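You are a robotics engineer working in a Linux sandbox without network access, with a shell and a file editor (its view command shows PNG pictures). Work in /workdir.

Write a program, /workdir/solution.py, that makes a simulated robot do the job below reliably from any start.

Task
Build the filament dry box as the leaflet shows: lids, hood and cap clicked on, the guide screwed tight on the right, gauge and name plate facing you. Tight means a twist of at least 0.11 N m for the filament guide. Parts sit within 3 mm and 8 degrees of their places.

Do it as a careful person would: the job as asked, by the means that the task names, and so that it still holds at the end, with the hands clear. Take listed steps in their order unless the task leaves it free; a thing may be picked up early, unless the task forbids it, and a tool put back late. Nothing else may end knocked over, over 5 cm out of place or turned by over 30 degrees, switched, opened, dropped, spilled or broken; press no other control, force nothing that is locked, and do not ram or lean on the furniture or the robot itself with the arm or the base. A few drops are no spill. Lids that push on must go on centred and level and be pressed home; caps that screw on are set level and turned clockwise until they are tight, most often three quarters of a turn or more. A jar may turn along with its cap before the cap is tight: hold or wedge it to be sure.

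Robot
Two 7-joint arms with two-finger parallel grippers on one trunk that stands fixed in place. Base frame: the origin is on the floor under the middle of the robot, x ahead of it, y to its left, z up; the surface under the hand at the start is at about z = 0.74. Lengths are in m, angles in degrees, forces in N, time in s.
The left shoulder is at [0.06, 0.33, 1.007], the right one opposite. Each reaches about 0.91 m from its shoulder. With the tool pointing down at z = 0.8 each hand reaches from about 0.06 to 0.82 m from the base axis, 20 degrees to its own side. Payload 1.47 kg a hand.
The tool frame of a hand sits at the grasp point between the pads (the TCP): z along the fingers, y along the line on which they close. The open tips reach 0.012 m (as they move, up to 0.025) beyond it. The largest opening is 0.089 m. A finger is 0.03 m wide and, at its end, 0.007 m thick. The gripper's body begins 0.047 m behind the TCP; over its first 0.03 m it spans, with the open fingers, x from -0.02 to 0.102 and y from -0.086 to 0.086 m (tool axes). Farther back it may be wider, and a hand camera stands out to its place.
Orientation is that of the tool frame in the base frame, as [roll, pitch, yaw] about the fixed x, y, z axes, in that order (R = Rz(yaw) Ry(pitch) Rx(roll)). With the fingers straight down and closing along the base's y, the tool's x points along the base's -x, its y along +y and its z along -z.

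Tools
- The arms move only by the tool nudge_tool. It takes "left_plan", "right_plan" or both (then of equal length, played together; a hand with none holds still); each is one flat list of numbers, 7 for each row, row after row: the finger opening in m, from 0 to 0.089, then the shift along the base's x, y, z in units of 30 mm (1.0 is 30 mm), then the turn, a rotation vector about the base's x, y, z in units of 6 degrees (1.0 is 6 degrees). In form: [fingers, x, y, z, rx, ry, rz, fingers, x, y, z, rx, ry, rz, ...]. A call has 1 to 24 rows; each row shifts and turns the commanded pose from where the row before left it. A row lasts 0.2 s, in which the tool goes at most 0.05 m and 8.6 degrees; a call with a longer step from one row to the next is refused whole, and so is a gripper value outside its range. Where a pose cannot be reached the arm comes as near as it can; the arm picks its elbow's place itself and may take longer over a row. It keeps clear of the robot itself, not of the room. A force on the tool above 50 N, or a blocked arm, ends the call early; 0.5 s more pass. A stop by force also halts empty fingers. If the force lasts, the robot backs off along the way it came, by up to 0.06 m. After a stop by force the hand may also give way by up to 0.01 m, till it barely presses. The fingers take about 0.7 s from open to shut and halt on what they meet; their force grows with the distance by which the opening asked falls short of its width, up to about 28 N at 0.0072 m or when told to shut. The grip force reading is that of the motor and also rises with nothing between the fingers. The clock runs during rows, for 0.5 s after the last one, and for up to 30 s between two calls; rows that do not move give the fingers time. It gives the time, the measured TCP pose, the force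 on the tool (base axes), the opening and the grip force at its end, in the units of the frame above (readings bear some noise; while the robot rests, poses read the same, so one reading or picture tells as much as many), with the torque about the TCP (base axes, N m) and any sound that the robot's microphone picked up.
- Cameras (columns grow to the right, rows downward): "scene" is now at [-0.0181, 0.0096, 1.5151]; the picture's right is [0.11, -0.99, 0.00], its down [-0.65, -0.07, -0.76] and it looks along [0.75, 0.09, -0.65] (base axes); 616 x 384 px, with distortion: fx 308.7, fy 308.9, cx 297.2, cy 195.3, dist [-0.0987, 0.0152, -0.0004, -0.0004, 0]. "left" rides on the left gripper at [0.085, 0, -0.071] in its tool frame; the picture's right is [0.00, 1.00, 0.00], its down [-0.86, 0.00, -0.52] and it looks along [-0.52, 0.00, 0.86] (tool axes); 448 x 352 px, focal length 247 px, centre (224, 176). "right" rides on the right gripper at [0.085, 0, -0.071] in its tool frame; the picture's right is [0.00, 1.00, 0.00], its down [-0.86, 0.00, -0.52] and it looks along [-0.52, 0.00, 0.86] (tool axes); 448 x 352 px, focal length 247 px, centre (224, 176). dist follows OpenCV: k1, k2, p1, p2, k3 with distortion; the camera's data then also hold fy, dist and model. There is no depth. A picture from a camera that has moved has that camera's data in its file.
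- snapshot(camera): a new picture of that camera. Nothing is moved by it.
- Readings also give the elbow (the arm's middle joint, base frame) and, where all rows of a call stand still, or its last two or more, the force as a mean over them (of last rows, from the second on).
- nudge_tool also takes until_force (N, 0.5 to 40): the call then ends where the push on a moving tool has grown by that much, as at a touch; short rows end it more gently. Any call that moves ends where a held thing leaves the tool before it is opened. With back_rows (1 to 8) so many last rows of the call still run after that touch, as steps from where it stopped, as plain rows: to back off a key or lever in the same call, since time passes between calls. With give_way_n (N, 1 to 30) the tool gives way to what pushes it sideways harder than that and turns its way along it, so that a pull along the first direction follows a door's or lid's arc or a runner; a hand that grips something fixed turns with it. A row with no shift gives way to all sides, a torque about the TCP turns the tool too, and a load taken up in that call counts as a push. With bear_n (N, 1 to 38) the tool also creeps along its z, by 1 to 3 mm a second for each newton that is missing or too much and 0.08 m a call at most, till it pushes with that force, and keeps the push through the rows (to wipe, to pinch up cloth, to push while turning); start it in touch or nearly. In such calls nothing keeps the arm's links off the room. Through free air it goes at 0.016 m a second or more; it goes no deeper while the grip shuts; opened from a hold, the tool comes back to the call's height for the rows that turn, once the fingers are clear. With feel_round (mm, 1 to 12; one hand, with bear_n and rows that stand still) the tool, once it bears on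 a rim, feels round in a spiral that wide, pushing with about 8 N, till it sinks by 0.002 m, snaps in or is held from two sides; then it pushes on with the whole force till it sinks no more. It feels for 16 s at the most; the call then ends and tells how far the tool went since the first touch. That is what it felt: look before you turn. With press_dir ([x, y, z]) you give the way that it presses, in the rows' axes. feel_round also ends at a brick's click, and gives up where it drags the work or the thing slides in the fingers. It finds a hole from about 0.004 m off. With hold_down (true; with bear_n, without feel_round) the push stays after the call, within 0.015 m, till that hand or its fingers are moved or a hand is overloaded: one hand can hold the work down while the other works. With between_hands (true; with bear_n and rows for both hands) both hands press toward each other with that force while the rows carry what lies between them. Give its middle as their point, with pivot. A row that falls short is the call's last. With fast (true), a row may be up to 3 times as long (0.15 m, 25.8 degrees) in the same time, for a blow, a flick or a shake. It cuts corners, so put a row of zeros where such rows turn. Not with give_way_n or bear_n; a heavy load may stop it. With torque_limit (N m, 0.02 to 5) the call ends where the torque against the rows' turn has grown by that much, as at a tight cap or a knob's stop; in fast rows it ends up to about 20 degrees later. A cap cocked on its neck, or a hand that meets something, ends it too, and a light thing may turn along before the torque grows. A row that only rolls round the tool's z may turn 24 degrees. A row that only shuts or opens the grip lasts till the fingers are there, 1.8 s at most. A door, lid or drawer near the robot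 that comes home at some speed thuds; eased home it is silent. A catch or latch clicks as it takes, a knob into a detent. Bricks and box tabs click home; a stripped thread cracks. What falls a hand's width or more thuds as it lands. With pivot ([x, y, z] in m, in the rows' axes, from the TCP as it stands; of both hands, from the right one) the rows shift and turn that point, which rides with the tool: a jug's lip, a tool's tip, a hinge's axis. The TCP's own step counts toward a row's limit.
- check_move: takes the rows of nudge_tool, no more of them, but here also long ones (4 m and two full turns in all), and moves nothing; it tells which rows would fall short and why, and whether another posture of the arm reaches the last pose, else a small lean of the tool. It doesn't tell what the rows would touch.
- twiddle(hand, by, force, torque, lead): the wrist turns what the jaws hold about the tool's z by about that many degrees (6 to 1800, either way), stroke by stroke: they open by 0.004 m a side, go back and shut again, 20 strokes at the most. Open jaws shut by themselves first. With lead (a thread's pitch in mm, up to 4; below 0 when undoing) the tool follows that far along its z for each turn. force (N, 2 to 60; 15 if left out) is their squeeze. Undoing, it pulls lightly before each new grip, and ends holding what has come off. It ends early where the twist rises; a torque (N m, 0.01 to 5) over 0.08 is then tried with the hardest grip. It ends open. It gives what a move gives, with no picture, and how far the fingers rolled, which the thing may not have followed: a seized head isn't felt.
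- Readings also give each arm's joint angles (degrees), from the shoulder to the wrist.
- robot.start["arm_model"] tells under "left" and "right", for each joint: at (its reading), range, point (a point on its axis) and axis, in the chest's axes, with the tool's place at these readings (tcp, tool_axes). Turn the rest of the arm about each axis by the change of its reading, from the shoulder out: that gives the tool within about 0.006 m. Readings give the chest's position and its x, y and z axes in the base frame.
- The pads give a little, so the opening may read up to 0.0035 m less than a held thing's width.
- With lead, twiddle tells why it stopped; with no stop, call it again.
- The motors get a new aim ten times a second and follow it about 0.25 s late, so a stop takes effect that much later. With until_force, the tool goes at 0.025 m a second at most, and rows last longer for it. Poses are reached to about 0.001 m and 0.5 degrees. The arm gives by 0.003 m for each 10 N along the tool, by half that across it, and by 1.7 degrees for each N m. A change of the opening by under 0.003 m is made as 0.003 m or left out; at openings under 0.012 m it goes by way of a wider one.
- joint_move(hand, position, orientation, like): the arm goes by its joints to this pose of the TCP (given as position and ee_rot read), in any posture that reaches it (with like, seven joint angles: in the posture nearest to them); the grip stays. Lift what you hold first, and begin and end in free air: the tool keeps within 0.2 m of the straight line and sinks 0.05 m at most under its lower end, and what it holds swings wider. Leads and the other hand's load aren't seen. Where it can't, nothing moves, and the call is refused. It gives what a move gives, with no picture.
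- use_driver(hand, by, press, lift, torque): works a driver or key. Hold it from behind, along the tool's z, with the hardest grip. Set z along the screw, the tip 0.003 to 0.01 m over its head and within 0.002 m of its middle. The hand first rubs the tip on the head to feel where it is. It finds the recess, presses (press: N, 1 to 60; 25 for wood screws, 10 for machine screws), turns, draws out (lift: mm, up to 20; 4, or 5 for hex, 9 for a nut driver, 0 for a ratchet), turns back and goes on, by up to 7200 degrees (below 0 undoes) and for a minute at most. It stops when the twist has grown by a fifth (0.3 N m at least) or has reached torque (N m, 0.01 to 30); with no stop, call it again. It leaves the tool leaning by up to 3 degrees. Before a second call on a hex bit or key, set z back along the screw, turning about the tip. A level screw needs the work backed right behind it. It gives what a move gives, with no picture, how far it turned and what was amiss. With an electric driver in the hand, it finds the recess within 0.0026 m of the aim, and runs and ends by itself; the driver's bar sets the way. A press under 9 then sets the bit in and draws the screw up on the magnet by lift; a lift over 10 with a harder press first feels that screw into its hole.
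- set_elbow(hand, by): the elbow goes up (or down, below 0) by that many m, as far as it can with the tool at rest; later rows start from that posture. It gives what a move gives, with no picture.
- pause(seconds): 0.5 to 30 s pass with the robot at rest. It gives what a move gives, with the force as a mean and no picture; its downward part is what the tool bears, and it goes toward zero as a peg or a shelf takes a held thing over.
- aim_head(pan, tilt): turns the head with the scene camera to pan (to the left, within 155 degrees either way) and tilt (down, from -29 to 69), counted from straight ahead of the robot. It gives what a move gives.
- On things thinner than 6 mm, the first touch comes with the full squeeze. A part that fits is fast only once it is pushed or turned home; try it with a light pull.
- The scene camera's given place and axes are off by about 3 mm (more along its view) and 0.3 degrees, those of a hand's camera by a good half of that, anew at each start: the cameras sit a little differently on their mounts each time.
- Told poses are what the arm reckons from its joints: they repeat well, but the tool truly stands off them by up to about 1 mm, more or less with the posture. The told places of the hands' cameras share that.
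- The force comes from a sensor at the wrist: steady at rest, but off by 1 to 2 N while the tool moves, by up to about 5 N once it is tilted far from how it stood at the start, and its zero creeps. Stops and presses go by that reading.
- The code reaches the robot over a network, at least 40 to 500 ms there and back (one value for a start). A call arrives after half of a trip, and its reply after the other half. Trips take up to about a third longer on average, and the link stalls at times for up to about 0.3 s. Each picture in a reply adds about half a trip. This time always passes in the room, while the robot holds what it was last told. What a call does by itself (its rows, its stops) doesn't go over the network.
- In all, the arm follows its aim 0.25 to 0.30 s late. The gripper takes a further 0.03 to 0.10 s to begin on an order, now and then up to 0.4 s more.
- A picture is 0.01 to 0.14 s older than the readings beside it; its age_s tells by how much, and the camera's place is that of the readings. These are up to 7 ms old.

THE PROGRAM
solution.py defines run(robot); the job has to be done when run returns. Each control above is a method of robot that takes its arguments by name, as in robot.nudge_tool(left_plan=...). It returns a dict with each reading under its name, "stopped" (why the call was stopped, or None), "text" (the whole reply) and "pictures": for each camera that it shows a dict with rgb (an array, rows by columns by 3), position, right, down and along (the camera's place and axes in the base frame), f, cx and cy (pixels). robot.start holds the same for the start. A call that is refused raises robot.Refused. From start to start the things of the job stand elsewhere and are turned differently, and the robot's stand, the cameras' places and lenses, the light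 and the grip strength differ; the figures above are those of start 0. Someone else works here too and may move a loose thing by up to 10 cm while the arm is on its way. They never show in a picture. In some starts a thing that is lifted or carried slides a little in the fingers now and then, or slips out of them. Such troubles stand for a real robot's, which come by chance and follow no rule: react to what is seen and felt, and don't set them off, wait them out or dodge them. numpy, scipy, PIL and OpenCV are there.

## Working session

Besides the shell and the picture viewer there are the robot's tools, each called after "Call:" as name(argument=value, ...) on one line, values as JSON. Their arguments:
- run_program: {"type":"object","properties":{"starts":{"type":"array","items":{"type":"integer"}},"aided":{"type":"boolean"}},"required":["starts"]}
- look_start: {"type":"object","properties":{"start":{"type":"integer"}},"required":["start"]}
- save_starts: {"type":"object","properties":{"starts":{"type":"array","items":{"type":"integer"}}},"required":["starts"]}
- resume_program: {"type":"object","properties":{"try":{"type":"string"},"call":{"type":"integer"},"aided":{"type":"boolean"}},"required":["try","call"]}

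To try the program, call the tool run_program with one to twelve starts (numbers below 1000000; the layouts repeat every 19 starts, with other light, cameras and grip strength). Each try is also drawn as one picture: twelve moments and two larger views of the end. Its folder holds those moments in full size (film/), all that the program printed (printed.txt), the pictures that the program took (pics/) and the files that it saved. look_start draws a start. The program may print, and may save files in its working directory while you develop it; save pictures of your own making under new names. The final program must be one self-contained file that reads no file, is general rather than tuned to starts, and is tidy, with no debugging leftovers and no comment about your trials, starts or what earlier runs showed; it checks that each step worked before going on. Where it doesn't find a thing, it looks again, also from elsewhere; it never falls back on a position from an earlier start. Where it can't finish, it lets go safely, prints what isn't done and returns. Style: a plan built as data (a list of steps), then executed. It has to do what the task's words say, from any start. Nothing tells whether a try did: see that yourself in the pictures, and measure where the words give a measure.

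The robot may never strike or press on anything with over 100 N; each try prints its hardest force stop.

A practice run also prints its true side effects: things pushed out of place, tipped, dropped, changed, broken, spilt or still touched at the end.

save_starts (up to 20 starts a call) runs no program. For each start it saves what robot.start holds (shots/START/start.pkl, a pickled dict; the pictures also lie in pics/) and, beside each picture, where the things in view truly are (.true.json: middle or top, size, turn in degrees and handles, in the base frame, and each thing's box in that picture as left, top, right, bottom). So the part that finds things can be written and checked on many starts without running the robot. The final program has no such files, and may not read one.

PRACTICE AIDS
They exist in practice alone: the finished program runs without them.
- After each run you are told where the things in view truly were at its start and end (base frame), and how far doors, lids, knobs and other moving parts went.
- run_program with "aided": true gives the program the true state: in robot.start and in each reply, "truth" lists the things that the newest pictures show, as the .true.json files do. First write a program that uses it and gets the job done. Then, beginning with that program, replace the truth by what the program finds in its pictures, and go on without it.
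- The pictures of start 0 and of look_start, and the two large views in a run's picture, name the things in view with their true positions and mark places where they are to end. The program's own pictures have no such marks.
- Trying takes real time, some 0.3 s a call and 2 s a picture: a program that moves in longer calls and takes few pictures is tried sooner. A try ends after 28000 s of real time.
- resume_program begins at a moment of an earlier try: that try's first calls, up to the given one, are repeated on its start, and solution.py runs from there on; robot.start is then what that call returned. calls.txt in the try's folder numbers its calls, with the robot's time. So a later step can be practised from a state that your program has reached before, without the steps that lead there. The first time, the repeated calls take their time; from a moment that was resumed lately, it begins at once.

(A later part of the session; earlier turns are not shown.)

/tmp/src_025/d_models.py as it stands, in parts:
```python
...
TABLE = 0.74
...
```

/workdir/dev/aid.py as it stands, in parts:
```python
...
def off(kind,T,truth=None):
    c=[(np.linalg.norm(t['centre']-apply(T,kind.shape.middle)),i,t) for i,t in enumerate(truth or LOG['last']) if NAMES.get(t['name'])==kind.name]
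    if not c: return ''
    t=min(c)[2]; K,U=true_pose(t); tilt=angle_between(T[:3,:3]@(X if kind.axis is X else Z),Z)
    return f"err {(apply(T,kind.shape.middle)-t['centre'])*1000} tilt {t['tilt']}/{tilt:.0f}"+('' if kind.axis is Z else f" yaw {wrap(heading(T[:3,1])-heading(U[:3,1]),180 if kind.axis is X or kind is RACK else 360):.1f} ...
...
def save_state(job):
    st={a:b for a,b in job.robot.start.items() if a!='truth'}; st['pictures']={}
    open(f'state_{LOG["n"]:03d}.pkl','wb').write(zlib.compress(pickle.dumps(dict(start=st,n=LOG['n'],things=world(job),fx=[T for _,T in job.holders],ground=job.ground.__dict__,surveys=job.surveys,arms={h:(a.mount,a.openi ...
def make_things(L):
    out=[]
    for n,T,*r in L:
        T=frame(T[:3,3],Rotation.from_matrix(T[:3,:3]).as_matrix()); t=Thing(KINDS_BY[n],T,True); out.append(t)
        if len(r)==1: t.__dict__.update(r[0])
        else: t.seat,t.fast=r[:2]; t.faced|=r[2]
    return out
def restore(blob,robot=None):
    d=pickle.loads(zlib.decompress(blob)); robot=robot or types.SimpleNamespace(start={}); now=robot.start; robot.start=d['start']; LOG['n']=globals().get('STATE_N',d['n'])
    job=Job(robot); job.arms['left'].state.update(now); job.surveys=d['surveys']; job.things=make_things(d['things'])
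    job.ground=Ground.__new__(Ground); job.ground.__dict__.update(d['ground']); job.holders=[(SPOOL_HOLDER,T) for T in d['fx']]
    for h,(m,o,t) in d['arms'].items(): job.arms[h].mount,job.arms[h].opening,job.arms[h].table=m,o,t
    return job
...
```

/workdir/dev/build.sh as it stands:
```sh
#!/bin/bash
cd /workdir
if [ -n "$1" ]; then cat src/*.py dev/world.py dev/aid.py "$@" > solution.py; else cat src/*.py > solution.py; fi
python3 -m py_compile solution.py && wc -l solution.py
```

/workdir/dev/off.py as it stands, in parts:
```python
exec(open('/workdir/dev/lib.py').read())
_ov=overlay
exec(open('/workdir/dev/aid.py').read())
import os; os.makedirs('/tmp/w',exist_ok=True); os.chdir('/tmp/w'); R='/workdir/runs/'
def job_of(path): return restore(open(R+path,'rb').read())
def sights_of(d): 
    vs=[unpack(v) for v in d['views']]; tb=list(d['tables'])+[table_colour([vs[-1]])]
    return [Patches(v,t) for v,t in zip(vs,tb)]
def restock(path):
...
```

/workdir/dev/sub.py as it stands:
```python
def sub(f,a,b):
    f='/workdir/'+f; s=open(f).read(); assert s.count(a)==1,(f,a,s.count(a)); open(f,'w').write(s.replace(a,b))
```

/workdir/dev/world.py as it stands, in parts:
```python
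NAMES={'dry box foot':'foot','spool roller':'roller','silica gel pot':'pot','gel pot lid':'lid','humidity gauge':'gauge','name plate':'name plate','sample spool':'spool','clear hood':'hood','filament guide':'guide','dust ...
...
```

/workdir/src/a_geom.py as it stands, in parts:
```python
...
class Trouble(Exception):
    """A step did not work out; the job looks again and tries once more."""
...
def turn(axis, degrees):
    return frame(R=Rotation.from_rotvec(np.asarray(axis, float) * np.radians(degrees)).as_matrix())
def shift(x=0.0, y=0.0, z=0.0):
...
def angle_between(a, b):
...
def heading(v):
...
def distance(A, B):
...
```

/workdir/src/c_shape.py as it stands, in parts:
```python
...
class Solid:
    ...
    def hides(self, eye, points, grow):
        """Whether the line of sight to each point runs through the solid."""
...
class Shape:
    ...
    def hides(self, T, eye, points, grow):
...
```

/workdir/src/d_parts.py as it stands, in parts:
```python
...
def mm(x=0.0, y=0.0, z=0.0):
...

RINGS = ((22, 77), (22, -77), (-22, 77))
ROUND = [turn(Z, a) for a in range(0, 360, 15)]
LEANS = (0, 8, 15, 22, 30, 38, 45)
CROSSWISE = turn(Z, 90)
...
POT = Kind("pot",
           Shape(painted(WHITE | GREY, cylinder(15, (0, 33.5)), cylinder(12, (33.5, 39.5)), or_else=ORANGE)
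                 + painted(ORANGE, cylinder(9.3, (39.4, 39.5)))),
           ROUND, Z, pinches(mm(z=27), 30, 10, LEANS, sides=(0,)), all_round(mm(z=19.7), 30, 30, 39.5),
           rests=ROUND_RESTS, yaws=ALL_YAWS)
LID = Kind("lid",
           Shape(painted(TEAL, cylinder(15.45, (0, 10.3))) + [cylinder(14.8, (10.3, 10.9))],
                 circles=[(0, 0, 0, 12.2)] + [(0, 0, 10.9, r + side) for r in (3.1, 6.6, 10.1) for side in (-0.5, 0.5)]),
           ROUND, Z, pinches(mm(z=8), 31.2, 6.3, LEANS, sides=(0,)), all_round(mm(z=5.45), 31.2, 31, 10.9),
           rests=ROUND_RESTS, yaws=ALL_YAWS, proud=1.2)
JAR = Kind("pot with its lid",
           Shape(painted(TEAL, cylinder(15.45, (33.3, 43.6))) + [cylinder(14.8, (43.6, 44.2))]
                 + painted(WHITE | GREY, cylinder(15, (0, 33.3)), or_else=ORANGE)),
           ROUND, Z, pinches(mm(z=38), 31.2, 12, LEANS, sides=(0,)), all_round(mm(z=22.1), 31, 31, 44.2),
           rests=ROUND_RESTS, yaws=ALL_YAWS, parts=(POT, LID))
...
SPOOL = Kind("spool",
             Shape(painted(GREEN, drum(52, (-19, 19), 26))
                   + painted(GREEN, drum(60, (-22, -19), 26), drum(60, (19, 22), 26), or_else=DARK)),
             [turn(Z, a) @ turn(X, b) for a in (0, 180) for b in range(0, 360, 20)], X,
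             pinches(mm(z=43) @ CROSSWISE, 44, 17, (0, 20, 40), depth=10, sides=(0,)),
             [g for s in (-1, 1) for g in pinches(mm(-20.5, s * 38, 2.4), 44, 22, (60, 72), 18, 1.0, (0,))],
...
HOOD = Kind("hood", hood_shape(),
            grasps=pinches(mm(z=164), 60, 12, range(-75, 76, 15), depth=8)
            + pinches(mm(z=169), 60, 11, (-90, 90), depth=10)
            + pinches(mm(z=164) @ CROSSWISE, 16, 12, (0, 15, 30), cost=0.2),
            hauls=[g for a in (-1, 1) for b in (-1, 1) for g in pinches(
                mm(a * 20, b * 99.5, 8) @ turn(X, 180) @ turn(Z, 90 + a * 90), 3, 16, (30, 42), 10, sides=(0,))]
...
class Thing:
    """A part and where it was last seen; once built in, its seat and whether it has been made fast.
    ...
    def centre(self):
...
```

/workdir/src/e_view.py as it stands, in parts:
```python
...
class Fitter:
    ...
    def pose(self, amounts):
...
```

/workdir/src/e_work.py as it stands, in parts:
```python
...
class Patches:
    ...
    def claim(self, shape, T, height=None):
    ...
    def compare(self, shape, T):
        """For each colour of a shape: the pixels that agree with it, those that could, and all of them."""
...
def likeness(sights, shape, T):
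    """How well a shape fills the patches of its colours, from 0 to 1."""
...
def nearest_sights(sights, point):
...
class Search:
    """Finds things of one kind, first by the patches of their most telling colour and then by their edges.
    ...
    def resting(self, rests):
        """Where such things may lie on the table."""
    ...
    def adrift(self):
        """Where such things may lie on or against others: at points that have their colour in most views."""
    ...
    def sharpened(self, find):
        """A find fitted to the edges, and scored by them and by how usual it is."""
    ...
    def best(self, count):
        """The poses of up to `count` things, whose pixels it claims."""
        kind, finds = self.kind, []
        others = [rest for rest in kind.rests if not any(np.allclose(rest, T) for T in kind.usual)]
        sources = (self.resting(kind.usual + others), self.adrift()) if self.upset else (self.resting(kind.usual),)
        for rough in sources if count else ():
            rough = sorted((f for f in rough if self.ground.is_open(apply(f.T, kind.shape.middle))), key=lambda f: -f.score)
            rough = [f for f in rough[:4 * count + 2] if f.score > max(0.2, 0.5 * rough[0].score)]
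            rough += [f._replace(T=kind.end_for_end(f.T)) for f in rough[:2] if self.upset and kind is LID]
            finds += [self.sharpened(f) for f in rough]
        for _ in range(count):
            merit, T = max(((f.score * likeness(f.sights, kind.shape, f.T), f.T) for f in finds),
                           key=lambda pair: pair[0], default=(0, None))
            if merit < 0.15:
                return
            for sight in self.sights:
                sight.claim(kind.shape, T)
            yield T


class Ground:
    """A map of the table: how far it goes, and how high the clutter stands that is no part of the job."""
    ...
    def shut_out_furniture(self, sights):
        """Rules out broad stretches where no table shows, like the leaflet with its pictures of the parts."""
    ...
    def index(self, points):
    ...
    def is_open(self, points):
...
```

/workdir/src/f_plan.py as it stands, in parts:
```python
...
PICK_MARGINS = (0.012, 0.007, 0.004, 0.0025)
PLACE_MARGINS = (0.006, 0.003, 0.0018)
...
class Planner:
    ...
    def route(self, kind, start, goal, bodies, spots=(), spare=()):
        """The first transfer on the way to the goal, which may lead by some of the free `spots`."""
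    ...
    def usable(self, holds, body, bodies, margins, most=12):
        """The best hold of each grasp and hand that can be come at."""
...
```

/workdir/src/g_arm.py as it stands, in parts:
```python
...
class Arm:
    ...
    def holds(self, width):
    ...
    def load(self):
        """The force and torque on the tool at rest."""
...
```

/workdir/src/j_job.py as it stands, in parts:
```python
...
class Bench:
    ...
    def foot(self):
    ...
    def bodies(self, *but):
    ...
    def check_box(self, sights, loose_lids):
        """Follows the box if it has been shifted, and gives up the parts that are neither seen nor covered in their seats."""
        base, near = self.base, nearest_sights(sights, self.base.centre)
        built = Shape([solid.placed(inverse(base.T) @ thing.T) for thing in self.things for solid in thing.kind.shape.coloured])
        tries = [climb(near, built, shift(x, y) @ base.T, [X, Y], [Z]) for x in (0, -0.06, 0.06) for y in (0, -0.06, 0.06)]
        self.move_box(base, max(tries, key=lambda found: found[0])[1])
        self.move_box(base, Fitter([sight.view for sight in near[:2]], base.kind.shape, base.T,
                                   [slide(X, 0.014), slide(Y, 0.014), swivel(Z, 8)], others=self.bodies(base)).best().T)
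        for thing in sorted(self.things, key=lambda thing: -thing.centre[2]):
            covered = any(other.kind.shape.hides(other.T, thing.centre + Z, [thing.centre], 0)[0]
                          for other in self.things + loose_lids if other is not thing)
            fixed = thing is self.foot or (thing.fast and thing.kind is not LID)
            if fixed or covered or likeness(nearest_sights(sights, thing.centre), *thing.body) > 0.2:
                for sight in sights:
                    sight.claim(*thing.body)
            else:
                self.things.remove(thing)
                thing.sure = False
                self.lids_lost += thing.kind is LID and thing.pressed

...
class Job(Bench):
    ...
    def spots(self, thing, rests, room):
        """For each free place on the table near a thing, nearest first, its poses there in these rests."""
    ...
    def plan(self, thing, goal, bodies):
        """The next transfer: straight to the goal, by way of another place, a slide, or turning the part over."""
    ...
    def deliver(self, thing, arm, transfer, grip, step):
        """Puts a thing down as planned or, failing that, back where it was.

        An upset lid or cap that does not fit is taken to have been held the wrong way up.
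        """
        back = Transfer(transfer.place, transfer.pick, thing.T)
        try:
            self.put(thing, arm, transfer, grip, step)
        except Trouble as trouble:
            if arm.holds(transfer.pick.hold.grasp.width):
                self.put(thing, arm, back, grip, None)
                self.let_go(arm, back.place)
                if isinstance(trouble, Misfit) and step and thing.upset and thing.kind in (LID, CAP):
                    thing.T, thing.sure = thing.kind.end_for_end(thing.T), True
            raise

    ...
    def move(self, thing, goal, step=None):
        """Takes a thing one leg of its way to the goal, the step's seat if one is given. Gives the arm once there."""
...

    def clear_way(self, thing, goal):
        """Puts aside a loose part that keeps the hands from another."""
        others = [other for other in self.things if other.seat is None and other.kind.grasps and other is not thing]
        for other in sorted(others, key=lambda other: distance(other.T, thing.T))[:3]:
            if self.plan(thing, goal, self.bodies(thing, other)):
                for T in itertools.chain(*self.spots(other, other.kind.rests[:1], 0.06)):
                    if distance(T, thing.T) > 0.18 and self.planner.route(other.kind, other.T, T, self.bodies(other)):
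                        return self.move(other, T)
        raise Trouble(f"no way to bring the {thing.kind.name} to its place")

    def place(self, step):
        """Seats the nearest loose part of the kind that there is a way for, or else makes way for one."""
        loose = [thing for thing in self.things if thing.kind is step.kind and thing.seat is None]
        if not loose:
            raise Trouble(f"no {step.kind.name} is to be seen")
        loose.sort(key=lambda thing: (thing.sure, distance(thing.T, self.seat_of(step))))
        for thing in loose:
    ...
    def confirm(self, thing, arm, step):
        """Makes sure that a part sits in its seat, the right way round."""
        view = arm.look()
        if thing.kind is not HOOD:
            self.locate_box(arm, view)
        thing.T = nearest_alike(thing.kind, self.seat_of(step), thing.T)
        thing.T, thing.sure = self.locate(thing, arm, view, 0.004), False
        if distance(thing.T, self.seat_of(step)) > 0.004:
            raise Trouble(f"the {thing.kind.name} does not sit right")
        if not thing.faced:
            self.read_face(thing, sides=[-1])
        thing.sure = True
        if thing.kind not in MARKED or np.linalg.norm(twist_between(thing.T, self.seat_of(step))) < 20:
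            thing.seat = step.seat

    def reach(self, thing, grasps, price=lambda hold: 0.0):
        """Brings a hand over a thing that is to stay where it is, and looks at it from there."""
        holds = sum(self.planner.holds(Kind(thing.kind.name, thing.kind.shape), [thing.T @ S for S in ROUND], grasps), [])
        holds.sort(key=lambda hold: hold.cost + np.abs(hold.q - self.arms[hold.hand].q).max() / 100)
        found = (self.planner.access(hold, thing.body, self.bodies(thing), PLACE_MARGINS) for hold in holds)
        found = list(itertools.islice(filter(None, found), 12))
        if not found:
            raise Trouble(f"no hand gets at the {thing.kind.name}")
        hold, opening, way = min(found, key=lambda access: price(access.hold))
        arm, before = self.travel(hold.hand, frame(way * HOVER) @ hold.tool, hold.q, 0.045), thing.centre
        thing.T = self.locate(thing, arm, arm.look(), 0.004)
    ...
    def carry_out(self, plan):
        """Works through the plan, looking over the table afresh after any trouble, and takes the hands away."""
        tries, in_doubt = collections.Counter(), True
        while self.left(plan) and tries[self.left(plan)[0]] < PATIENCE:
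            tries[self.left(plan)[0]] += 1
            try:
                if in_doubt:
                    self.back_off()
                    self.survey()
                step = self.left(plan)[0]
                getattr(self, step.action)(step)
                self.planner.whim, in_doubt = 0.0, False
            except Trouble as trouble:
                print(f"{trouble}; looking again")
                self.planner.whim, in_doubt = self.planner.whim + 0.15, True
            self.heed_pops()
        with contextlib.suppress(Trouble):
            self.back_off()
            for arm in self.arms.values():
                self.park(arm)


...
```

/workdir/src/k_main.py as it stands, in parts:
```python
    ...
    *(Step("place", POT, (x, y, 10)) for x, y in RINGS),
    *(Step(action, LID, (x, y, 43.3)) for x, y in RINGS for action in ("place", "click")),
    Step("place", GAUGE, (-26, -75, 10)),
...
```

```bash
cd /workdir && cat src/f_plan.py
```

```text
# ---------------------------------------------------------------- planning

Hold = collections.namedtuple("Hold", "hand grasp tool q cost")
Access = collections.namedtuple("Access", "hold opening way")
Transfer = collections.namedtuple("Transfer", "pick place goal")
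HOVER = 0.065
AT_EASE = 0.03
PICK_MARGINS = (0.012, 0.007, 0.004, 0.0025)
PLACE_MARGINS = (0.006, 0.003, 0.0018)
POSTURES = ((0, 20, 0, 90, 0, 50, 0), (10, 50, -15, 90, -130, 60, 0), (-10, 50, 15, 90, 130, 60, 0))


def crowded(points, room, bodies):
    """Whether any of the points comes nearer to a body than its room allows."""
    low, high = points.min(axis=0), points.max(axis=0)
    room = np.broadcast_to(room, len(points))
    for shape, T in bodies:
        centre, reach = apply(T, shape.middle), shape.radius + room.max()
        if (centre + reach > low).all() and (centre - reach < high).all():
            near = np.linalg.norm(points - centre, axis=1) < reach
            if near.any() and (shape.clearance(T, points[near]) < room[near]).any():
                return True
    return False


def hand_hits(tool, gap, bodies, extra=0.0):
    points, room = hand_points(round(gap, 4))
    points = apply(tool, points)
    return bool((points[:, 2] - room - extra < TABLE).any()) or crowded(points, room + extra, bodies)


def between(A, B, share, long_way=False):
    """A pose on the way from A to B: a turn about the vertical, a tilt and a straight shift."""
    R = B[:3, :3] @ A[:3, :3].T
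    yaw = np.degrees(np.arctan2(R[1, 0] - R[0, 1], R[0, 0] + R[1, 1]))
    tilt = twist_between(turn(Z, yaw) @ A, B)
    yaw -= 360 * np.sign(yaw) * long_way
    tilt = turn(Z, -yaw)[:3, :3] @ tilt
    return frame(A[:3, 3] + share * (B[:3, 3] - A[:3, 3]), (turn(Z, share * yaw) @ turn(tilt, share) @ A)[:3, :3])


def pair_cost(pair):
    a, b = pair
    return a.cost + b.cost + np.abs(a.q - b.q).max() / 300


def pairs(picks, places):
    """Holds at two places with the same hand and grasp, cheapest first."""
    return sorted(((a, b) for a in picks for b in places if a.hand == b.hand and a.grasp is b.grasp), key=pair_cost)


def lengthened(chains, stops, start):
    """For each stop (a pose and its holds), the cheapest of the costed chains of stops with that one put before it."""
    onward, longer = {}, []
    for cost, chain in chains:
        for hold in chain[0][1]:
            key = hold.hand, id(hold.grasp)
            onward[key] = min(onward.get(key, (np.inf,)), (cost + hold.cost, chain), key=lambda way: way[0])
    for pose, holds in stops:
        ways = [(hold.cost + cost, chain) for hold in holds for cost, chain in [onward.get((hold.hand, id(hold.grasp)), (0, 0))] if chain]
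        if ways:
            cost, chain = min(ways, key=lambda way: way[0])
            longer.append((cost + 2 * distance(start, pose), [(pose, holds)] + chain))
    return longer


class Planner:
    """Chooses hands, grasps and paths that the arms can reach and that touch nothing.

    A `whim` above zero shifts the costs about, so that a failed step is not tried the same way again.
    """

    def __init__(self, start):
        self.arms = {hand: Kinematics(start, hand) for hand in HANDS}
        self.whim = 0.0

    def postures(self, hand, tools):
        """The easiest posture for each tool pose and its cost, which is infinite out of reach."""
        arm = self.arms[hand]
        best, cost = np.zeros((len(tools), 7)), np.full(len(tools), np.inf)
        out = tools[:, :3, 3] - 0.247 * tools[:, :3, 2] - arm.shoulder
        near = np.linalg.norm(out, axis=1) < 0.72
        level = tools[:, 2, 2] > -0.75
        for rest in POSTURES:
            some = np.flatnonzero(near & (level | (rest is POSTURES[0])))
            if len(some):
                q, ease = arm.postures(tools[some], rest)
                slack = np.minimum(q - arm.low, arm.high - q).min(axis=1)
                price = 0.04 / np.maximum(ease, 1e-9) + 4 / slack + np.abs(q[:, [2, 4, 6]]).sum(axis=1) / 500
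                better = (ease > AT_EASE) & (price < cost[some]) & ~self.too_low(hand, q)
                best[some[better]], cost[some[better]] = q[better], price[better]
        return best, cost + self.whim * (1 + np.sin(40 * self.whim + 2 * arm.side + tools[:, :3, :3].sum(axis=(1, 2)) * 5))

    def too_low(self, hand, q):
        centres, radii = self.arms[hand].balls(q)
        return (centres[..., 2] - radii < TABLE + 0.005).any(axis=1)

    def arm_hits(self, hand, q, bodies):
        centres, radii = self.arms[hand].balls(q)
        return self.too_low(hand, q)[0] or crowded(centres[0], radii, bodies)

    def track(self, hand, q, tools, bodies, least=0.01):
        """The last posture if the arm can follow these poses from q with the `least` ease, else None."""
        for tool in tools:
            found, ease = self.arms[hand].solve(tool[None], q[None], rounds=5)
            if ease[0] < least or np.abs(found[0] - q).max() > 45 or self.arm_hits(hand, found, bodies):
                return None
            q = found[0]
        return q

    def holds(self, kind, poses, grasps):
        """For each pose of a part, the grasps within reach, cheapest first."""
        found, options = [[] for _ in poses], []
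        for grasp, S in itertools.product(grasps, kind.turns):
            tools = np.array(poses) @ S @ grasp.T
            lowest = (tools[:, 2, :3] @ hand_points(round(grasp.width, 4))[0].T).min(axis=1) + tools[:, 2, 3]
            options += [(i, grasp, tools[i]) for i in np.flatnonzero((lowest > TABLE + 0.001) & (tools[:, 2, 2] < 0.05))]
        for hand in HANDS if options else ():
            for (i, grasp, tool), q, cost in zip(options, *self.postures(hand, np.array([o[2] for o in options]))):
                if np.isfinite(cost):
                    lever = np.hypot(*(tool[:3, 3] - apply(poses[i], kind.shape.middle))[:2]) * (kind is SPOOL)
                    found[i].append(Hold(hand, grasp, tool, q, cost + grasp.cost / 2 + 12 * lever))
        return [sorted(holds, key=lambda hold: hold.cost) for holds in found]

    def access(self, hold, body, bodies, margins):
        """The widest opening and a direction in which the empty hand comes to this hold or leaves it."""
        width, tool = hold.grasp.width, hold.tool
        if hand_hits(tool, width + 0.0025, bodies + [body]) or self.arm_hits(hold.hand, hold.q, bodies + [body]):
            return None
        for margin, way in itertools.product(margins, (-tool[:3, 2], Z)):
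            opening = min(OPEN, width + 2 * margin)
            path = [frame(way * d) @ tool for d in np.linspace(0, HOVER, 7)]
            if (not any(hand_hits(T, opening, bodies + [body]) for T in path)
                    and self.track(hold.hand, hold.q, path[3::3], bodies, AT_EASE) is not None):
                return Access(hold, opening, way)
        return None

    def carry(self, hand, q, start, goal, kind, grip, width, bodies):
        """Tool poses that carry a part, low over all in the way, from one tool pose to above another.

        `grip` is the part's frame in the tool's.
        """
        middle = grip @ frame(kind.shape.middle)
        A, B = start @ middle, goal @ middle
        for long_way in (False, True):
            angle = np.linalg.norm(twist_between(A, B))
            if long_way and angle < 100:
                break
            count = int(max(distance(A, B) / 0.02, abs(360 * long_way - angle) / 8)) + 2
            line_of = [between(A, B, share, long_way) for share in np.linspace(0, 1, count)]
            heights = []
            for T in line_of:
                tool = frame((0, 0, min(A[2, 3], B[2, 3]) - T[2, 3])) @ T @ inverse(middle)
                for lift in np.arange(0, 0.35, 0.008):
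                    raised = shift(z=lift) @ tool
                    points = apply(raised @ grip, kind.points)
                    if not (points[:, 2].min() < TABLE + 0.012 or crowded(points, 0.010, bodies)
                            or hand_hits(raised, width, bodies, 0.008)):
                        break
                heights.append(min(A[2, 3], B[2, 3]) + lift)
            heights[0], heights[-1] = max(heights[0], A[2, 3] + 0.012), max(heights[-1], B[2, 3] + 0.012)
            heights = np.minimum(np.maximum.accumulate(heights), np.maximum.accumulate(heights[::-1])[::-1])
            last = heights[-1]
            heights = ndimage.maximum_filter1d(heights, 3)
            path = [shift(z=z - T[2, 3]) @ T @ inverse(middle) for z, T in zip(np.r_[heights, last], line_of + [B])]
            if self.track(hand, q, [between(start, path[0], 0.5)] + path + [goal], bodies) is not None:
                return path
        return None

    def transfer(self, kind, start, goal, picks, places, bodies, tries=12):
        """The cheapest pair of holds that takes a part from `start` to `goal` in one grasp."""
        known = {}

        def access(hold, T, margins):
            if id(hold) not in known:
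                known[id(hold)] = self.access(hold, (kind.shape, T), bodies, margins)
            return known[id(hold)]

        for a, b in pairs(picks, places):
            place = access(b, goal, PLACE_MARGINS)
            pick = place and access(a, start, PICK_MARGINS)
            if pick:
                grip = inverse(a.grasp.T)
                if self.carry(a.hand, a.q, a.tool, b.tool, kind, grip, a.grasp.width, bodies) is not None:
                    return Transfer(pick, place, goal)
                tries -= 1
                if tries == 0:
                    break
        return None

    def route(self, kind, start, goal, bodies, spots=(), spare=()):
        """The first transfer on the way to the goal, which may lead by some of the free `spots`."""
        picks, places = self.holds(kind, [start, goal], [*kind.grasps, *spare])
        direct = self.transfer(kind, start, goal, picks, places, bodies)
        if direct or not spots:
            return direct
        picks = self.usable(picks, (kind.shape, start), bodies, PICK_MARGINS, 12 + 2 * len(spare))
        places = self.usable(places, (kind.shape, goal), bodies, PLACE_MARGINS, 12 + 2 * len(spare))
        if not picks or not places:
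            return None
        grasps = list({id(grasp): grasp for grasp in [hold.grasp for hold in picks + places] + list(spare)}.values())
        stops, chains = list(zip(spots, self.holds(kind, spots, grasps))), [(0.0, [(goal, places)])]
        for _ in range(4 if spare else 1):
            chains = lengthened(chains, stops, start)
            options = [(cost + pair_cost(pair), chain) for cost, chain in chains for pair in pairs(picks, chain[0][1])[:1]]
            for _, chain in sorted(options, key=lambda option: option[0])[:40]:
                legs = (self.transfer(kind, A, B, a, b, bodies, 3) for (A, a), (B, b) in zip([(start, picks)] + chain, chain))
                first = next(legs)
                if first and all(legs):
                    return first
        return None

    def usable(self, holds, body, bodies, margins, most=12):
        """The best hold of each grasp and hand that can be come at."""
        found = {}
        for hold in holds:
            key = hold.hand, id(hold.grasp)
            if key not in found and len(found) < most and self.access(hold, body, bodies, margins):
                found[key] = hold
        return list(found.values())

    def haul(self, kind, start, goal, bodies, spots, fits):
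        """A slide over the table to a place from which there is a route to the goal."""
        centre = apply(start, kind.shape.middle)
        moves = [(shift(x, y) @ about(centre, Z, a) @ start, 4 * np.hypot(x, y) + abs(a) / 150)
                 for x in np.arange(-0.18, 0.01, 0.03) for y in np.arange(-0.12, 0.13, 0.04) for a in range(-90, 91, 18)]
        moves = [(T, effort) for T, effort in moves if fits(T)]
        poses = [T for T, _ in moves]
        picks = self.usable(self.holds(kind, [start], kind.hauls)[0], (kind.shape, start), bodies, PICK_MARGINS[:2])
        options = [(pair_cost(pair) + later[0].cost * 2 + effort, T, pair)
                   for (T, effort), holds, later in zip(moves, self.holds(kind, poses, kind.hauls),
                                                       self.holds(kind, poses, kind.grasps))
                   for pair in pairs(picks, holds)[:1] if later] if picks and moves else []
        for _, T, (a, b) in sorted(options, key=lambda option: option[0])[:150]:
            path = [between(start, T, share) for share in np.linspace(0, 1, 10)]
            tools = [P @ a.grasp.T for P in path]
            place = self.access(b, (kind.shape, T), bodies, PICK_MARGINS[:2])
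            if (place and not any(crowded(apply(P, kind.points), 0.004, bodies) for P in path[1:])
                    and not any(hand_hits(tool, a.grasp.width, bodies) for tool in tools)
                    and self.track(a.hand, a.q, tools, bodies) is not None and self.route(kind, T, goal, bodies, spots)):
                return Transfer(self.access(a, (kind.shape, start), bodies, PICK_MARGINS), place, T)
        return None
```

```bash
cd /workdir && cat > /tmp/e1.py <<'EOF'
exec(open('/workdir/dev/sub.py').read())
sub('src/j_job.py','''    def clear_way(self, thing, goal):
        """Puts aside a loose part that keeps the hands from another."""
        others = [other for other in self.things if other.seat is None and other.kind.grasps and other is not thing]
        for other in sorted(others, key=lambda other: distance(other.T, thing.T))[:3]:
            if self.plan(thing, goal, self.bodies(thing, other)):
                for T in itertools.chain(*self.spots(other, other.kind.rests[:1], 0.06)):
                    if distance(T, thing.T) > 0.18 and self.planner.route(other.kind, other.T, T, self.bodies(other)):
                        return self.move(other, T)
        raise Trouble(f"no way to bring the {thing.kind.name} to its place")

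    def place(self, step):
        """Seats the nearest loose part of the kind that there is a way for, or else makes way for one."""
        loose = [thing for thing in self.things if thing.kind is step.kind and thing.seat is None]
        if not loose:
            raise Trouble(f"no {step.kind.name} is to be seen")
''','''    def put_aside(self, thing, keep_from):
        """Moves a loose part to a free place well away from a pose. False if there is no way to one."""
        for T in itertools.chain(*self.spots(thing, thing.kind.rests[:1], 0.06)):
            if distance(T, keep_from) > 0.18 and self.planner.route(thing.kind, thing.T, T, self.bodies(thing)):
                self.move(thing, T)
                return True
        return False

    def clear_way(self, thing, goal):
        """Puts aside a loose part that keeps the hands from another."""
        others = [other for other in self.things if other.seat is None and other.kind.grasps and other is not thing]
        if not any(self.plan(thing, goal, self.bodies(thing, other)) and self.put_aside(other, thing.T)
                   for other in sorted(others, key=lambda other: distance(other.T, thing.T))[:3]):
            raise Trouble(f"no way to bring the {thing.kind.name} to its place")

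    def uncover(self):
        """Puts aside the large parts that have been upset, as they may hide small ones."""
        for thing in self.things:
            if thing.kind in (SPOOL, HOOD) and thing.seat is None and not thing.sure:
                thing.sure = self.put_aside(thing, thing.T)

    def place(self, step):
        """Seats the nearest loose part of the kind that there is a way for, or else makes way for one."""
        loose = [thing for thing in self.things if step.kind in thing.kind.parts and thing.seat is None]
        if not loose:
            self.uncover()
            raise Trouble(f"no {step.kind.name} is to be seen")
''')
sub('src/j_job.py','''            thing.seat = step.seat

''','''            thing.seat = step.seat
        if thing.kind is JAR:
            self.tell_apart(thing)

    def tell_apart(self, jar):
        """Takes a pot that is back in its seat with its lid on for those two parts again."""
        lid = Thing(LID, jar.T @ mm(z=LID_HEIGHT - jar.seat[2]), True)
        lid.seat, lid.pressed, lid.fast = (*jar.seat[:2], LID_HEIGHT), True, True
        jar.kind, self.lids_lost = POT, self.lids_lost - 1
        self.things.append(lid)

''')
sub('src/d_parts.py','''RINGS = ((22, 77), (22, -77), (-22, 77))
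''','''RINGS = ((22, 77), (22, -77), (-22, 77))
LID_HEIGHT = 43.3
''')
sub('src/k_main.py','(x, y, 43.3)','(x, y, LID_HEIGHT)')
sub('src/j_job.py','''            except Trouble as trouble:
                print(f"{trouble}; looking again")''','''            except (Trouble, ValueError, IndexError, cv2.error) as trouble:
                print(f"{trouble}; looking again")''')
sub('src/j_job.py','''        """Works through the plan, looking over the table afresh after any trouble, and takes the hands away."""''',
'''        """Works through the plan and takes the hands away.

        After any trouble, pictures that cannot be worked out included, it looks over the table afresh.
        """''')
sub('dev/aid.py',"surveys=job.surveys,","surveys=job.surveys,lost=job.lids_lost,")
sub('dev/aid.py',"job.surveys=d['surveys'];","job.surveys=d['surveys']; job.lids_lost=d.get('lost',0);")
sub('dev/aid.py',"if NAMES.get(t['name'])==kind.name]","if NAMES.get(t['name'])==kind.parts[0].name]")
EOF
python3 /tmp/e1.py && dev/build.sh dev/none.py && cat > /tmp/j1.py <<'EOF'
exec(open('/workdir/dev/off.py').read())
for n in (363,397,431):
    d=pickle.load(open(R+f'041_start129/survey_{n}.pkl','rb'))
    job=restock(f'041_start129/survey_{n}.pkl')
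    print(n,job.lids_lost,[(t.kind.name,t.seat is not None,t.sure) for t in job.things if t.seat is None])
    for t in job.things:
        if t.kind is JAR: print('JAR',t.centre*1000,t.T[:3,2])
print({(t['name'],tuple(np.round(t['centre'],3)),t['tilt']) for t in d['truth'] if 'pot' in t['name'] or 'lid' in t['name']})
EOF
python3 /tmp/j1.py
```

```text
2190 solution.py
 #363 found hood m0 [ 617.8 -300.9  788.4] err [  1.8   7.1 -12.6] tilt 82/90 yaw -0.5
 #363 found cap m0 [ 711.8 -570.2  748. ] err [-1.2  1.8  0. ] tilt 0/0
 #363 stock cpu 32 foot err [-1.   2.  -0.3] tilt 0/0 yaw 0.1 unsure ['hood']
363 0 [('roller rack', False, True), ('hood', False, False), ('guide', False, True), ('cap', False, True)]
 #397 found hood m0 [ 619.6 -301.3  788.4] err [  3.6   6.7 -12.6] tilt 82/90 yaw -0.8
 #397 found guide m0 [ 537.5 -343.9  755. ] err [-0.5  2.1  0. ] tilt 0/0
 #397 found cap m0 [ 711.8 -570.7  748. ] err [-1.2  1.3  0. ] tilt 0/0
 #397 stock cpu 29 foot err [-1.3  2.  -0.3] tilt 0/0 yaw -0.1 unsure ['hood', 'guide']
397 0 [('roller rack', False, True), ('hood', False, False), ('guide', False, False), ('cap', False, True)]
 #431 found hood m0 [ 615.2 -305.8  808.2] err [-0.8  2.2  7.2] tilt 82/83 yaw 0.9
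 #431 found guide m0 [ 537.7 -344.4  755. ] err [-0.3  1.6  0. ] tilt 0/0
 #431 found cap m0 [ 711.7 -570.3  748. ] err [-1.3  1.7  0. ] tilt 0/0
 #431 stock cpu 35 foot err [ 1.4  1.6 -0.3] tilt 0/0 yaw -0.3 unsure ['hood', 'guide']
431 0 [('roller rack', False, True), ('hood', False, False), ('guide', False, False), ('cap', False, True)]
{('silica gel pot', (np.float64(0.862), np.float64(-0.227), np.float64(0.755)), 88), ('silica gel pot', (np.float64(0.688), np.float64(-0.023), np.float64(0.77)), 0), ('gel pot lid', (np.float64(0.872), np.float64(-0.21), np.float64(0.756)), 88), ('gel pot lid', (np.float64(0.688), np.float64(-0.023), np.float64(0.79)), 0), ('gel pot lid', (np.float64(0.732), np.float64(-0.023), np.float64(0.79)), 0), ('silica gel pot', (np.float64(0.732), np.float64(-0.023), np.float64(0.77)), 0)}
```

```bash
cd /workdir && cat > /tmp/j2.py <<'EOF'
exec(open('/workdir/dev/off.py').read())
d=pickle.load(open(R+f'041_start129/survey_363.pkl','rb'))
job=job_of('041_start129/state_364.pkl'); job.things=make_things(d['things']); S=sights_of(d)
for t in job.things:
    if t.seat is not None:
        print(t.kind.name,t.seat,t.fast,t.pressed,round(likeness(nearest_sights(S,t.centre),*t.body),2),[o.kind.name for o in job.things if o is not t and o.kind.shape.hides(o.T,t.centre+Z,[t.centre],0)[0]], (t.centre*1000).round())
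EOF
python3 /tmp/j2.py; sed -n '/^class Shape/,/^def /p' src/c_shape.py
```

```text
foot (0, 0, 0) False False 0.5 ['spool'] [700. -99. 756.]
spool (0, 0, 87) False False 0.74 [] [710. -99. 827.]
roller (0, 34, 27) False False 0.37 ['spool'] [710. -65. 767.]
roller (0, -34, 27) False False 0.29 ['spool'] [ 711. -133.  767.]
pot (-22, 77, 10) False False 0.14 ['lid'] [688. -23. 770.]
pot (22, -77, 10) False False 0.02 ['lid'] [ 732. -177.  770.]
pot (22, 77, 10) False False 0.07 ['lid'] [732. -22. 770.]
lid (22, 77, 43.3) True True 0.61 ['pot'] [732. -22. 789.]
lid (22, -77, 43.3) True True 0.0 ['pot'] [ 732. -176.  789.]
lid (-22, 77, 43.3) True True 0.57 ['pot'] [688. -22. 789.]
name plate (-65.8, 0, 9.5) False False 0.55 [] [644. -98. 761.]
gauge (-26, -75, 10) False False 0.5 [] [ 683. -174.  766.]
class Shape:
    """Solids, and further lines (two ends) and level circles (x, y, z, radius) in millimetres."""

    def __init__(self, solids, lines=(), circles=(), clear=False):
        self.solids, self.clear, self.berth = solids, clear, 0.0
        self.coloured = [s for s in solids if s.colour]
        self.colours = {s.colour: s.tints for s in self.coloured}
        self.lines = np.array(lines, float) / 1000
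        self.circles = np.array(circles, float) / 1000
        self.corners = np.vstack([s.corners for s in solids])
        self.low, self.high = self.corners.min(axis=0), self.corners.max(axis=0)
        self.middle = (self.low + self.high) / 2
        self.radius = np.linalg.norm(self.corners - self.middle, axis=1).max()

    def with_berth(self, berth):
        """The same shape, to be passed with so much more room."""
        shape = copy.copy(self)
        shape.berth, shape.radius = berth, self.radius + berth
        return shape

    def clearance(self, T, points):
        local = apply(inverse(T), points)
        return np.min([s.clearance(local) for s in self.solids], axis=0) - self.berth

    def hides(self, T, eye, points, grow):
        back = inverse(T)
        eye, points = apply(back, eye), apply(back, points)
        return np.any([s.hides(eye, points, grow) for s in self.solids if s.look != "glass"], axis=0)

    def edges(self, T, eye, step):
        local_eye = apply(inverse(T), eye)
        runs = [s.edges(local_eye, step) for s in self.solids if s.look == "drawn"]
        runs += [line(a, b, step) for a, b in self.lines] + [circle(*c, step) for c in self.circles]
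        runs = np.vstack(runs)
        return apply(T, runs[:, :3]), runs[:, 3:] @ T[:3, :3].T

    def surface(self, step):
        return np.vstack([s.surface(step) for s in self.solids])
```

```bash
cd /workdir && cat > /tmp/e2.py <<'EOF'
exec(open('/workdir/dev/sub.py').read())
sub('src/j_job.py','for other in self.things + loose_lids if other is not thing)','for other in self.things + loose_lids if other.centre[2] > thing.centre[2])')
EOF
python3 /tmp/e2.py && dev/build.sh dev/none.py && python3 /tmp/j1.py 2>&1 | cut -c1-220 | head -30
```

```text
2190 solution.py
 #363 found pot with its lid m0 [ 862.8 -223.3  755.5] err [0.8 3.7 0.5] tilt 88/90
 #363 found hood m0 [ 617.8 -300.9  788.4] err [  1.8   7.1 -12.6] tilt 82/90 yaw -0.5
 #363 found cap m0 [ 711.8 -570.2  748. ] err [-1.2  1.8  0. ] tilt 0/0
 #363 stock cpu 34 foot err [-1.   2.  -0.3] tilt 0/0 yaw 0.1 unsure ['pot with its lid', 'hood'] UNSEATED pot UNSEATED lid MISSING pot MISSING lid
363 1 [('roller rack', False, True), ('pot with its lid', False, False), ('hood', False, False), ('guide', False, True), ('cap', False, True)]
JAR [ 862.8 -223.3  755.5] [0.5 0.9 0. ]
 #397 found pot with its lid m0 [ 863.1 -222.7  755.5] err [1.1 4.3 0.5] tilt 88/90
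 #397 found hood m0 [ 619.6 -301.3  788.4] err [  3.6   6.7 -12.6] tilt 82/90 yaw -0.8
 #397 found guide m0 [ 537.5 -343.9  755. ] err [-0.5  2.1  0. ] tilt 0/0
 #397 found cap m0 [ 711.8 -570.7  748. ] err [-1.2  1.3  0. ] tilt 0/0
 #397 stock cpu 30 foot err [-1.3  2.  -0.3] tilt 0/0 yaw -0.1 unsure ['pot with its lid', 'hood', 'guide'] UNSEATED pot UNSEATED lid MISSING pot MISSING lid
397 1 [('roller rack', False, True), ('pot with its lid', False, False), ('hood', False, False), ('guide', False, False), ('cap', False, True)]
JAR [ 863.1 -222.7  755.5] [0.5 0.9 0. ]
 #431 found pot with its lid m0 [ 862.9 -222.8  755.5] err [0.9 4.2 0.5] tilt 88/90
 #431 found hood m0 [ 615.2 -305.8  808.2] err [-0.8  2.2  7.2] tilt 82/83 yaw 0.9
 #431 found guide m0 [ 537.7 -344.4  755. ] err [-0.3  1.6  0. ] tilt 0/0
 #431 found cap m0 [ 711.7 -570.3  748. ] err [-1.3  1.7  0. ] tilt 0/0
 #431 stock cpu 37 foot err [ 1.4  1.6 -0.3] tilt 0/0 yaw -0.3 unsure ['pot with its lid', 'hood', 'guide'] UNSEATED pot UNSEATED lid MISSING pot MISSING lid
431 1 [('roller rack', False, True), ('pot with its lid', False, False), ('hood', False, False), ('guide', False, False), ('cap', False, True)]
JAR [ 862.9 -222.8  755.5] [0.5 0.9 0. ]
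{('gel pot lid', (np.float64(0.732), np.float64(-0.023), np.float64(0.79)), 0), ('silica gel pot', (np.float64(0.732), np.float64(-0.023), np.float64(0.77)), 0), ('silica gel pot', (np.float64(0.862), np.float64(-0.227),
```

```bash
cd /workdir && cat > /tmp/j3.py <<'EOF'
exec(open('/workdir/dev/off.py').read())
import glob
rows=[]
for f in sorted(glob.glob(R+'0[34]*_start*/survey_*.pkl')):
    try:
        d=pickle.load(open(f,'rb')); th=make_things(d['things'])
    except Exception as e: continue
    lids=[t for t in th if t.kind is LID and t.seat is not None]
    if not lids or any(t.kind is HOOD and t.seat is not None for t in th): continue
    S=sights_of(d)
    print(f[len(R):],[(round(likeness(nearest_sights(S,t.centre),*t.body),2),int(t.fast)) for t in lids],'spool' if any(t.kind is SPOOL and t.seat is not None for t in th) else '')
EOF
timeout 550 python3 /tmp/j3.py | tail -70
```

```text
030_start105/survey_351.pkl [(0.59, 1), (0.59, 1), (0.61, 1)] spool
030_start112/survey_296.pkl [(0.78, 1), (0.78, 1)] 
038_start114/survey_350.pkl [(0.6, 1), (0.62, 1), (0.71, 1)] spool
038_start115/survey_354.pkl [(0.56, 1), (0.68, 1), (0.68, 1)] 
038_start115/survey_420.pkl [(0.53, 1), (0.29, 1), (0.72, 1)] spool
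038_start115/survey_455.pkl [(0.5, 1), (0.36, 1), (0.56, 1)] spool
038_start115/survey_488.pkl [(0.47, 1), (0.3, 1), (0.66, 1)] spool
038_start122/survey_280.pkl [(0.77, 1)] 
038_start122/survey_308.pkl [(0.75, 1)] 
038_start122/survey_334.pkl [(0.73, 1)] 
038_start122/survey_362.pkl [(0.76, 1)] 
038_start122/survey_390.pkl [(0.75, 1)] 
038_start122/survey_416.pkl [(0.75, 1)] 
038_start124/survey_375.pkl [(0.57, 1), (0.54, 1), (0.59, 1)] spool
041_start129/survey_363.pkl [(0.61, 1), (0.0, 1), (0.57, 1)] spool
041_start129/survey_397.pkl [(0.54, 1), (0.0, 1), (0.72, 1)] spool
041_start129/survey_431.pkl [(0.71, 1), (0.0, 1), (0.69, 1)] spool
041_start138/survey_357.pkl [(0.78, 1), (0.69, 1), (0.74, 1)] spool
041_start144/survey_312.pkl [(0.76, 1), (0.78, 1), (0.75, 1)] 
041_start145/survey_315.pkl [(0.62, 1), (0.77, 1), (0.61, 1)] 
041_start145/survey_366.pkl [(0.75, 1), (0.77, 1), (0.68, 1)] 
041_start145/survey_400.pkl [(0.75, 1), (0.79, 1), (0.72, 1)] 
```

```bash
cd /workdir && cat > /tmp/e3.py <<'EOF'
exec(open('/workdir/dev/sub.py').read())
sub('src/j_job.py','''            fixed = thing is self.foot or (thing.fast and thing.kind is not LID)
            if fixed or covered or likeness(nearest_sights(sights, thing.centre), *thing.body) > 0.2:''',
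'''            fixed = thing is self.foot or (thing.fast and thing.kind is not LID)
            if fixed or covered or likeness(nearest_sights(sights, thing.centre), *thing.body) > 0.2 - 0.1 * thing.fast:''')
EOF
python3 /tmp/e3.py && dev/build.sh dev/none.py && cat > /tmp/j4.py <<'EOF'
exec(open('/workdir/dev/off.py').read())
import glob
def merits(f):
    d=pickle.load(open(f,'rb')); S=sights_of(d); g=Ground(S); g.shut_out_furniture(S)
    for t in make_things(d['things']):
        if t.seat is not None and not (t.kind in (LID,POT) and t.seat[1]<0):
            for s in S: s.claim(*t.body)
    se=Search(S,JAR,g,[],True); finds=[]
    for rough in (se.resting(JAR.rests),se.adrift()):
        rough=sorted(rough,key=lambda f:-f.score)[:6]; finds+=[se.sharpened(x) for x in rough]
    r=sorted([(round(x.score*likeness(x.sights,JAR.shape,x.T),2),round(x.score,2),np.round(np.array([s.compare(JAR.shape,x.T) for s in x.sights]).sum(0)[:,0]/np.array([s.compare(JAR.shape,x.T) for s in x.sights]).sum(0)[:,1],2).tolist()) for x in finds],reverse=True)
    print(f[len(R):],r[:2])
for n in (363,397,431): merits(R+f'041_start129/survey_{n}.pkl')
for r in sorted(glob.glob(R+'041_start*'))[:8]: merits(sorted(glob.glob(r+'/survey_*.pkl'))[0])
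EOF
timeout 560 python3 /tmp/j4.py 2>&1 | sed 's/np.float64//g' | cut -c1-200
```

```text
2190 solution.py
041_start129/survey_363.pkl [((0.46), (0.78), [0.76, 0.77]), ((0.46), (0.78), [0.75, 0.77])]
041_start129/survey_397.pkl [((0.6), (0.78), [0.84, 0.87]), ((0.51), (0.66), [0.84, 0.86])]
041_start129/survey_431.pkl [((0.47), (0.79), [0.75, 0.77]), ((0.42), (0.68), [0.8, 0.77])]
041_start117/survey_029.pkl [((0.29), (0.7), [0.93, 0.0]), ((0.29), (0.7), [0.93, 0.0])]
041_start122/survey_029.pkl [((0.28), (0.64), [0.9, 0.09]), ((0.26), (0.64), [0.91, 0.0])]
041_start129/survey_029.pkl [((0.28), (0.68), [0.9, 0.0]), ((0.28), (0.67), [0.92, 0.0])]
041_start133/survey_029.pkl [((0.28), (0.66), [0.92, 0.0]), ((0.27), (0.66), [0.91, 0.0])]
041_start134/survey_029.pkl [((0.28), (0.68), [0.91, 0.0]), ((0.28), (0.68), [0.91, 0.0])]
041_start137/survey_029.pkl [((0.29), (0.69), [0.93, 0.0]), ((0.29), (0.69), [0.93, 0.0])]
041_start138/survey_030.pkl [((0.3), (0.71), [0.93, 0.0]), ((0.3), (0.7), [0.93, 0.0])]
041_start139/survey_029.pkl [((0.3), (0.69), [0.88, 0.07]), ((0.28), (0.68), [0.89, 0.03])]
```

```bash
cd /workdir && cat > /tmp/e4.py <<'EOF'
exec(open('/workdir/dev/sub.py').read())
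sub('src/e_work.py','''            if merit < 0.15:''','''            if merit < (0.37 if kind is JAR else 0.15):''')
sub('src/e_work.py','''        """The poses of up to `count` things, whose pixels it claims."""''','''        """The poses of up to `count` things, whose pixels it claims. A lid alone must not pass for a pot with its lid."""''')
EOF
python3 /tmp/e4.py && dev/build.sh dev/none.py && cat > /tmp/j5.py <<'EOF'
exec(open('/workdir/dev/off.py').read())
job=job_of('041_start129/state_364.pkl')
for seat in RINGS:
    job=job_of('041_start129/state_364.pkl')
    job.things=[t for t in job.things if not (t.kind in (POT,LID) and t.seat[:2]==seat)]
    jar=Thing(JAR,shift(0.6,0.1,TABLE),True); job.things.append(jar)
    print(seat); job.plan(jar,job.foot.T@mm(*seat,10),job.bodies(jar))
    jar.T=shift(0.862,-0.227,TABLE+0.0155)@turn(Z,60)@turn(Y,90)@mm(z=-22)
    job.plan(jar,job.foot.T@mm(*seat,10),job.bodies(jar))
EOF
timeout 560 python3 /tmp/j5.py 2>&1 | cut -c1-200
```

```text
2190 solution.py
(22, 77)
 #364 plan pot with its lid l4 lean 30/30 open 0.055/0.037 q [   2   37   13   99   29   50 -113] to [731. -21. 750.]  cpu 0
 #364 plan pot with its lid NONE cpu 2 [ 862.  -226.9  755.5]
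(22, -77)
 #364 plan pot with its lid l1 lean 8/8 open 0.055/0.043 q [ 22  30   1 109   1  33  -8] to [550.   0. 740.] VIA tilt 0 cpu 31
 #364 plan pot with its lid NONE cpu 2 [ 862.  -226.9  755.5]
(-22, 77)
 #364 plan pot with its lid l4 lean 30/30 open 0.055/0.037 q [ -9  29  31 127  10   0 -39] to [687. -21. 750.]  cpu 0
 #364 plan pot with its lid NONE cpu 2 [ 862.  -226.9  755.5]
```

```bash
cd /workdir && cat > /tmp/j5.py <<'EOF'
exec(open('/workdir/dev/off.py').read())
seat=(22,-77)
job=job_of('041_start129/state_364.pkl')
job.things=[t for t in job.things if not (t.kind in (POT,LID) and t.seat[:2]==seat)]
jar=Thing(JAR,shift(0.6,0.1,TABLE),True); job.things.append(jar)
jar.T=shift(0.862,-0.227,TABLE+0.0155)@turn(Z,60)@turn(Y,90)@mm(z=-22)
goal=job.foot.T@mm(*seat,10)
picks,places=job.planner.holds(JAR,[jar.T,goal],JAR.grasps+JAR.spare)
print(len(picks),len(places))
for but in ([],[t for t in job.things if t.kind is HOOD]):
    B=job.bodies(jar,*but)
    P=job.planner.usable(picks,(JAR.shape,jar.T),B,PICK_MARGINS,50); Q=job.planner.usable(places,(JAR.shape,goal),B,PLACE_MARGINS,50)
    print('usable',len(P),len(Q),[(h.hand[0],round(angle_between(h.tool[:3,2],-Z))) for h in P],[(h.hand[0],round(angle_between(h.tool[:3,2],-Z))) for h in Q])
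print([(h.hand[0],round(angle_between(h.tool[:3,2],-Z)),round(heading(h.tool[:3,2]))) for h in picks])
print(job.ground.top[job.ground.index(jar.centre)], job.ground.is_open(jar.centre))
for x in (0.7,0.75,0.8,0.83,0.86,0.9):
    r=[]
    for yaw in range(0,180,15):
        T=shift(x,-0.227,TABLE+0.0155)@turn(Z,yaw)@turn(Y,90)@mm(z=-22)
        r.append(len(job.planner.holds(JAR,[T],JAR.grasps+JAR.spare)[0]))
    print(x,r)
EOF
timeout 560 python3 /tmp/j5.py 2>&1 | cut -c1-400
```

```text
6 343
usable 4 1 [('r', 25), ('r', 25), ('r', 25), ('r', 25)] [('r', 30)]
usable 6 5 [('r', 25), ('r', 25), ('r', 25), ('r', 25), ('r', 60), ('r', 60)] [('r', 30), ('r', 38), ('r', 45), ('r', 20), ('r', 20)]
[('r', 25, 25), ('r', 25, 25), ('r', 25, 25), ('r', 25, 25), ('r', 60, 60), ('r', 60, 60)]
0.0 True
0.7 [26, 24, 32, 34, 38, 42, 38, 40, 44, 40, 36, 36]
0.75 [26, 24, 26, 26, 30, 26, 30, 28, 26, 30, 26, 26]
0.8 [16, 16, 18, 18, 18, 14, 12, 12, 14, 18, 18, 18]
0.83 [16, 16, 14, 14, 10, 8, 8, 8, 8, 10, 14, 14]
0.86 [6, 6, 10, 10, 6, 0, 0, 0, 0, 6, 10, 10]
0.9 [2, 2, 2, 2, 0, 0, 0, 0, 0, 0, 2, 2]
```

```bash
cd /workdir && cat > /tmp/j6.py <<'EOF'
exec(open('/workdir/dev/off.py').read())
seat=(22,-77)
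job=job_of('041_start129/state_364.pkl')
job.things=[t for t in job.things if not (t.kind in (POT,LID) and t.seat[:2]==seat)]
jar=Thing(JAR,shift(0.6,0.1,TABLE),True); job.things.append(jar)
jar.T=shift(0.862,-0.227,TABLE+0.0155)@turn(Z,60)@turn(Y,90)@mm(z=-22)
goal=job.foot.T@mm(*seat,10)
for room in (0.015,0.03,0.05):
    sp=list(job.spots(jar,JAR.rests[:2],room)); print(room,len(sp),[(s[0][:2,3]*100).round().astype(int).tolist() for s in sp])
print([(t.kind.name,(t.centre*100).round()) for t in job.things if t.seat is None])
EOF
timeout 560 python3 /tmp/j6.py 2>&1 | cut -c1-600; ls runs/041_start129/pics | tail -3; ls runs/041_start129 | grep -v pkl | grep -v jpg
```

```text
0.015 34 [[80, -25], [80, -20], [80, -30], [80, -15], [75, -25], [80, -35], [80, -10], [75, -35], [80, -40], [80, -5], [75, -40], [80, -45], [80, 0], [70, -40], [75, -45], [60, -15], [70, -45], [80, -50], [60, -10], [75, -50], [75, 5], [65, -45], [60, -40], [60, -5], [70, -50], [70, 5], [80, -55], [55, -10], [75, -55], [60, -45], [75, 10], [65, -50], [60, 0], [65, 5]]
0.03 26 [[80, -25], [80, -20], [80, -30], [80, -15], [80, -35], [80, -10], [80, -40], [80, -5], [75, -40], [80, -45], [75, -45], [70, -45], [80, -50], [75, -50], [75, 5], [65, -45], [60, -5], [70, -50], [70, 5], [80, -55], [75, -55], [60, -45], [75, 10], [65, -50], [60, 0], [65, 5]]
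0.05 12 [[80, -25], [80, -35], [80, -40], [75, -40], [80, -45], [75, -45], [70, -45], [80, -50], [75, -50], [70, -50], [80, -55], [65, -50]]
[('roller rack', array([ 52., -18.,  75.])), ('hood', array([ 62., -30.,  79.])), ('guide', array([ 55., -34.,  76.])), ('cap', array([ 71., -57.,  75.])), ('pot with its lid', array([ 86., -23.,  76.]))]
867_right.png
873_left.json
873_left.png
calls.txt
film
film.png
log.txt
pics
printed.txt
solution.py
```

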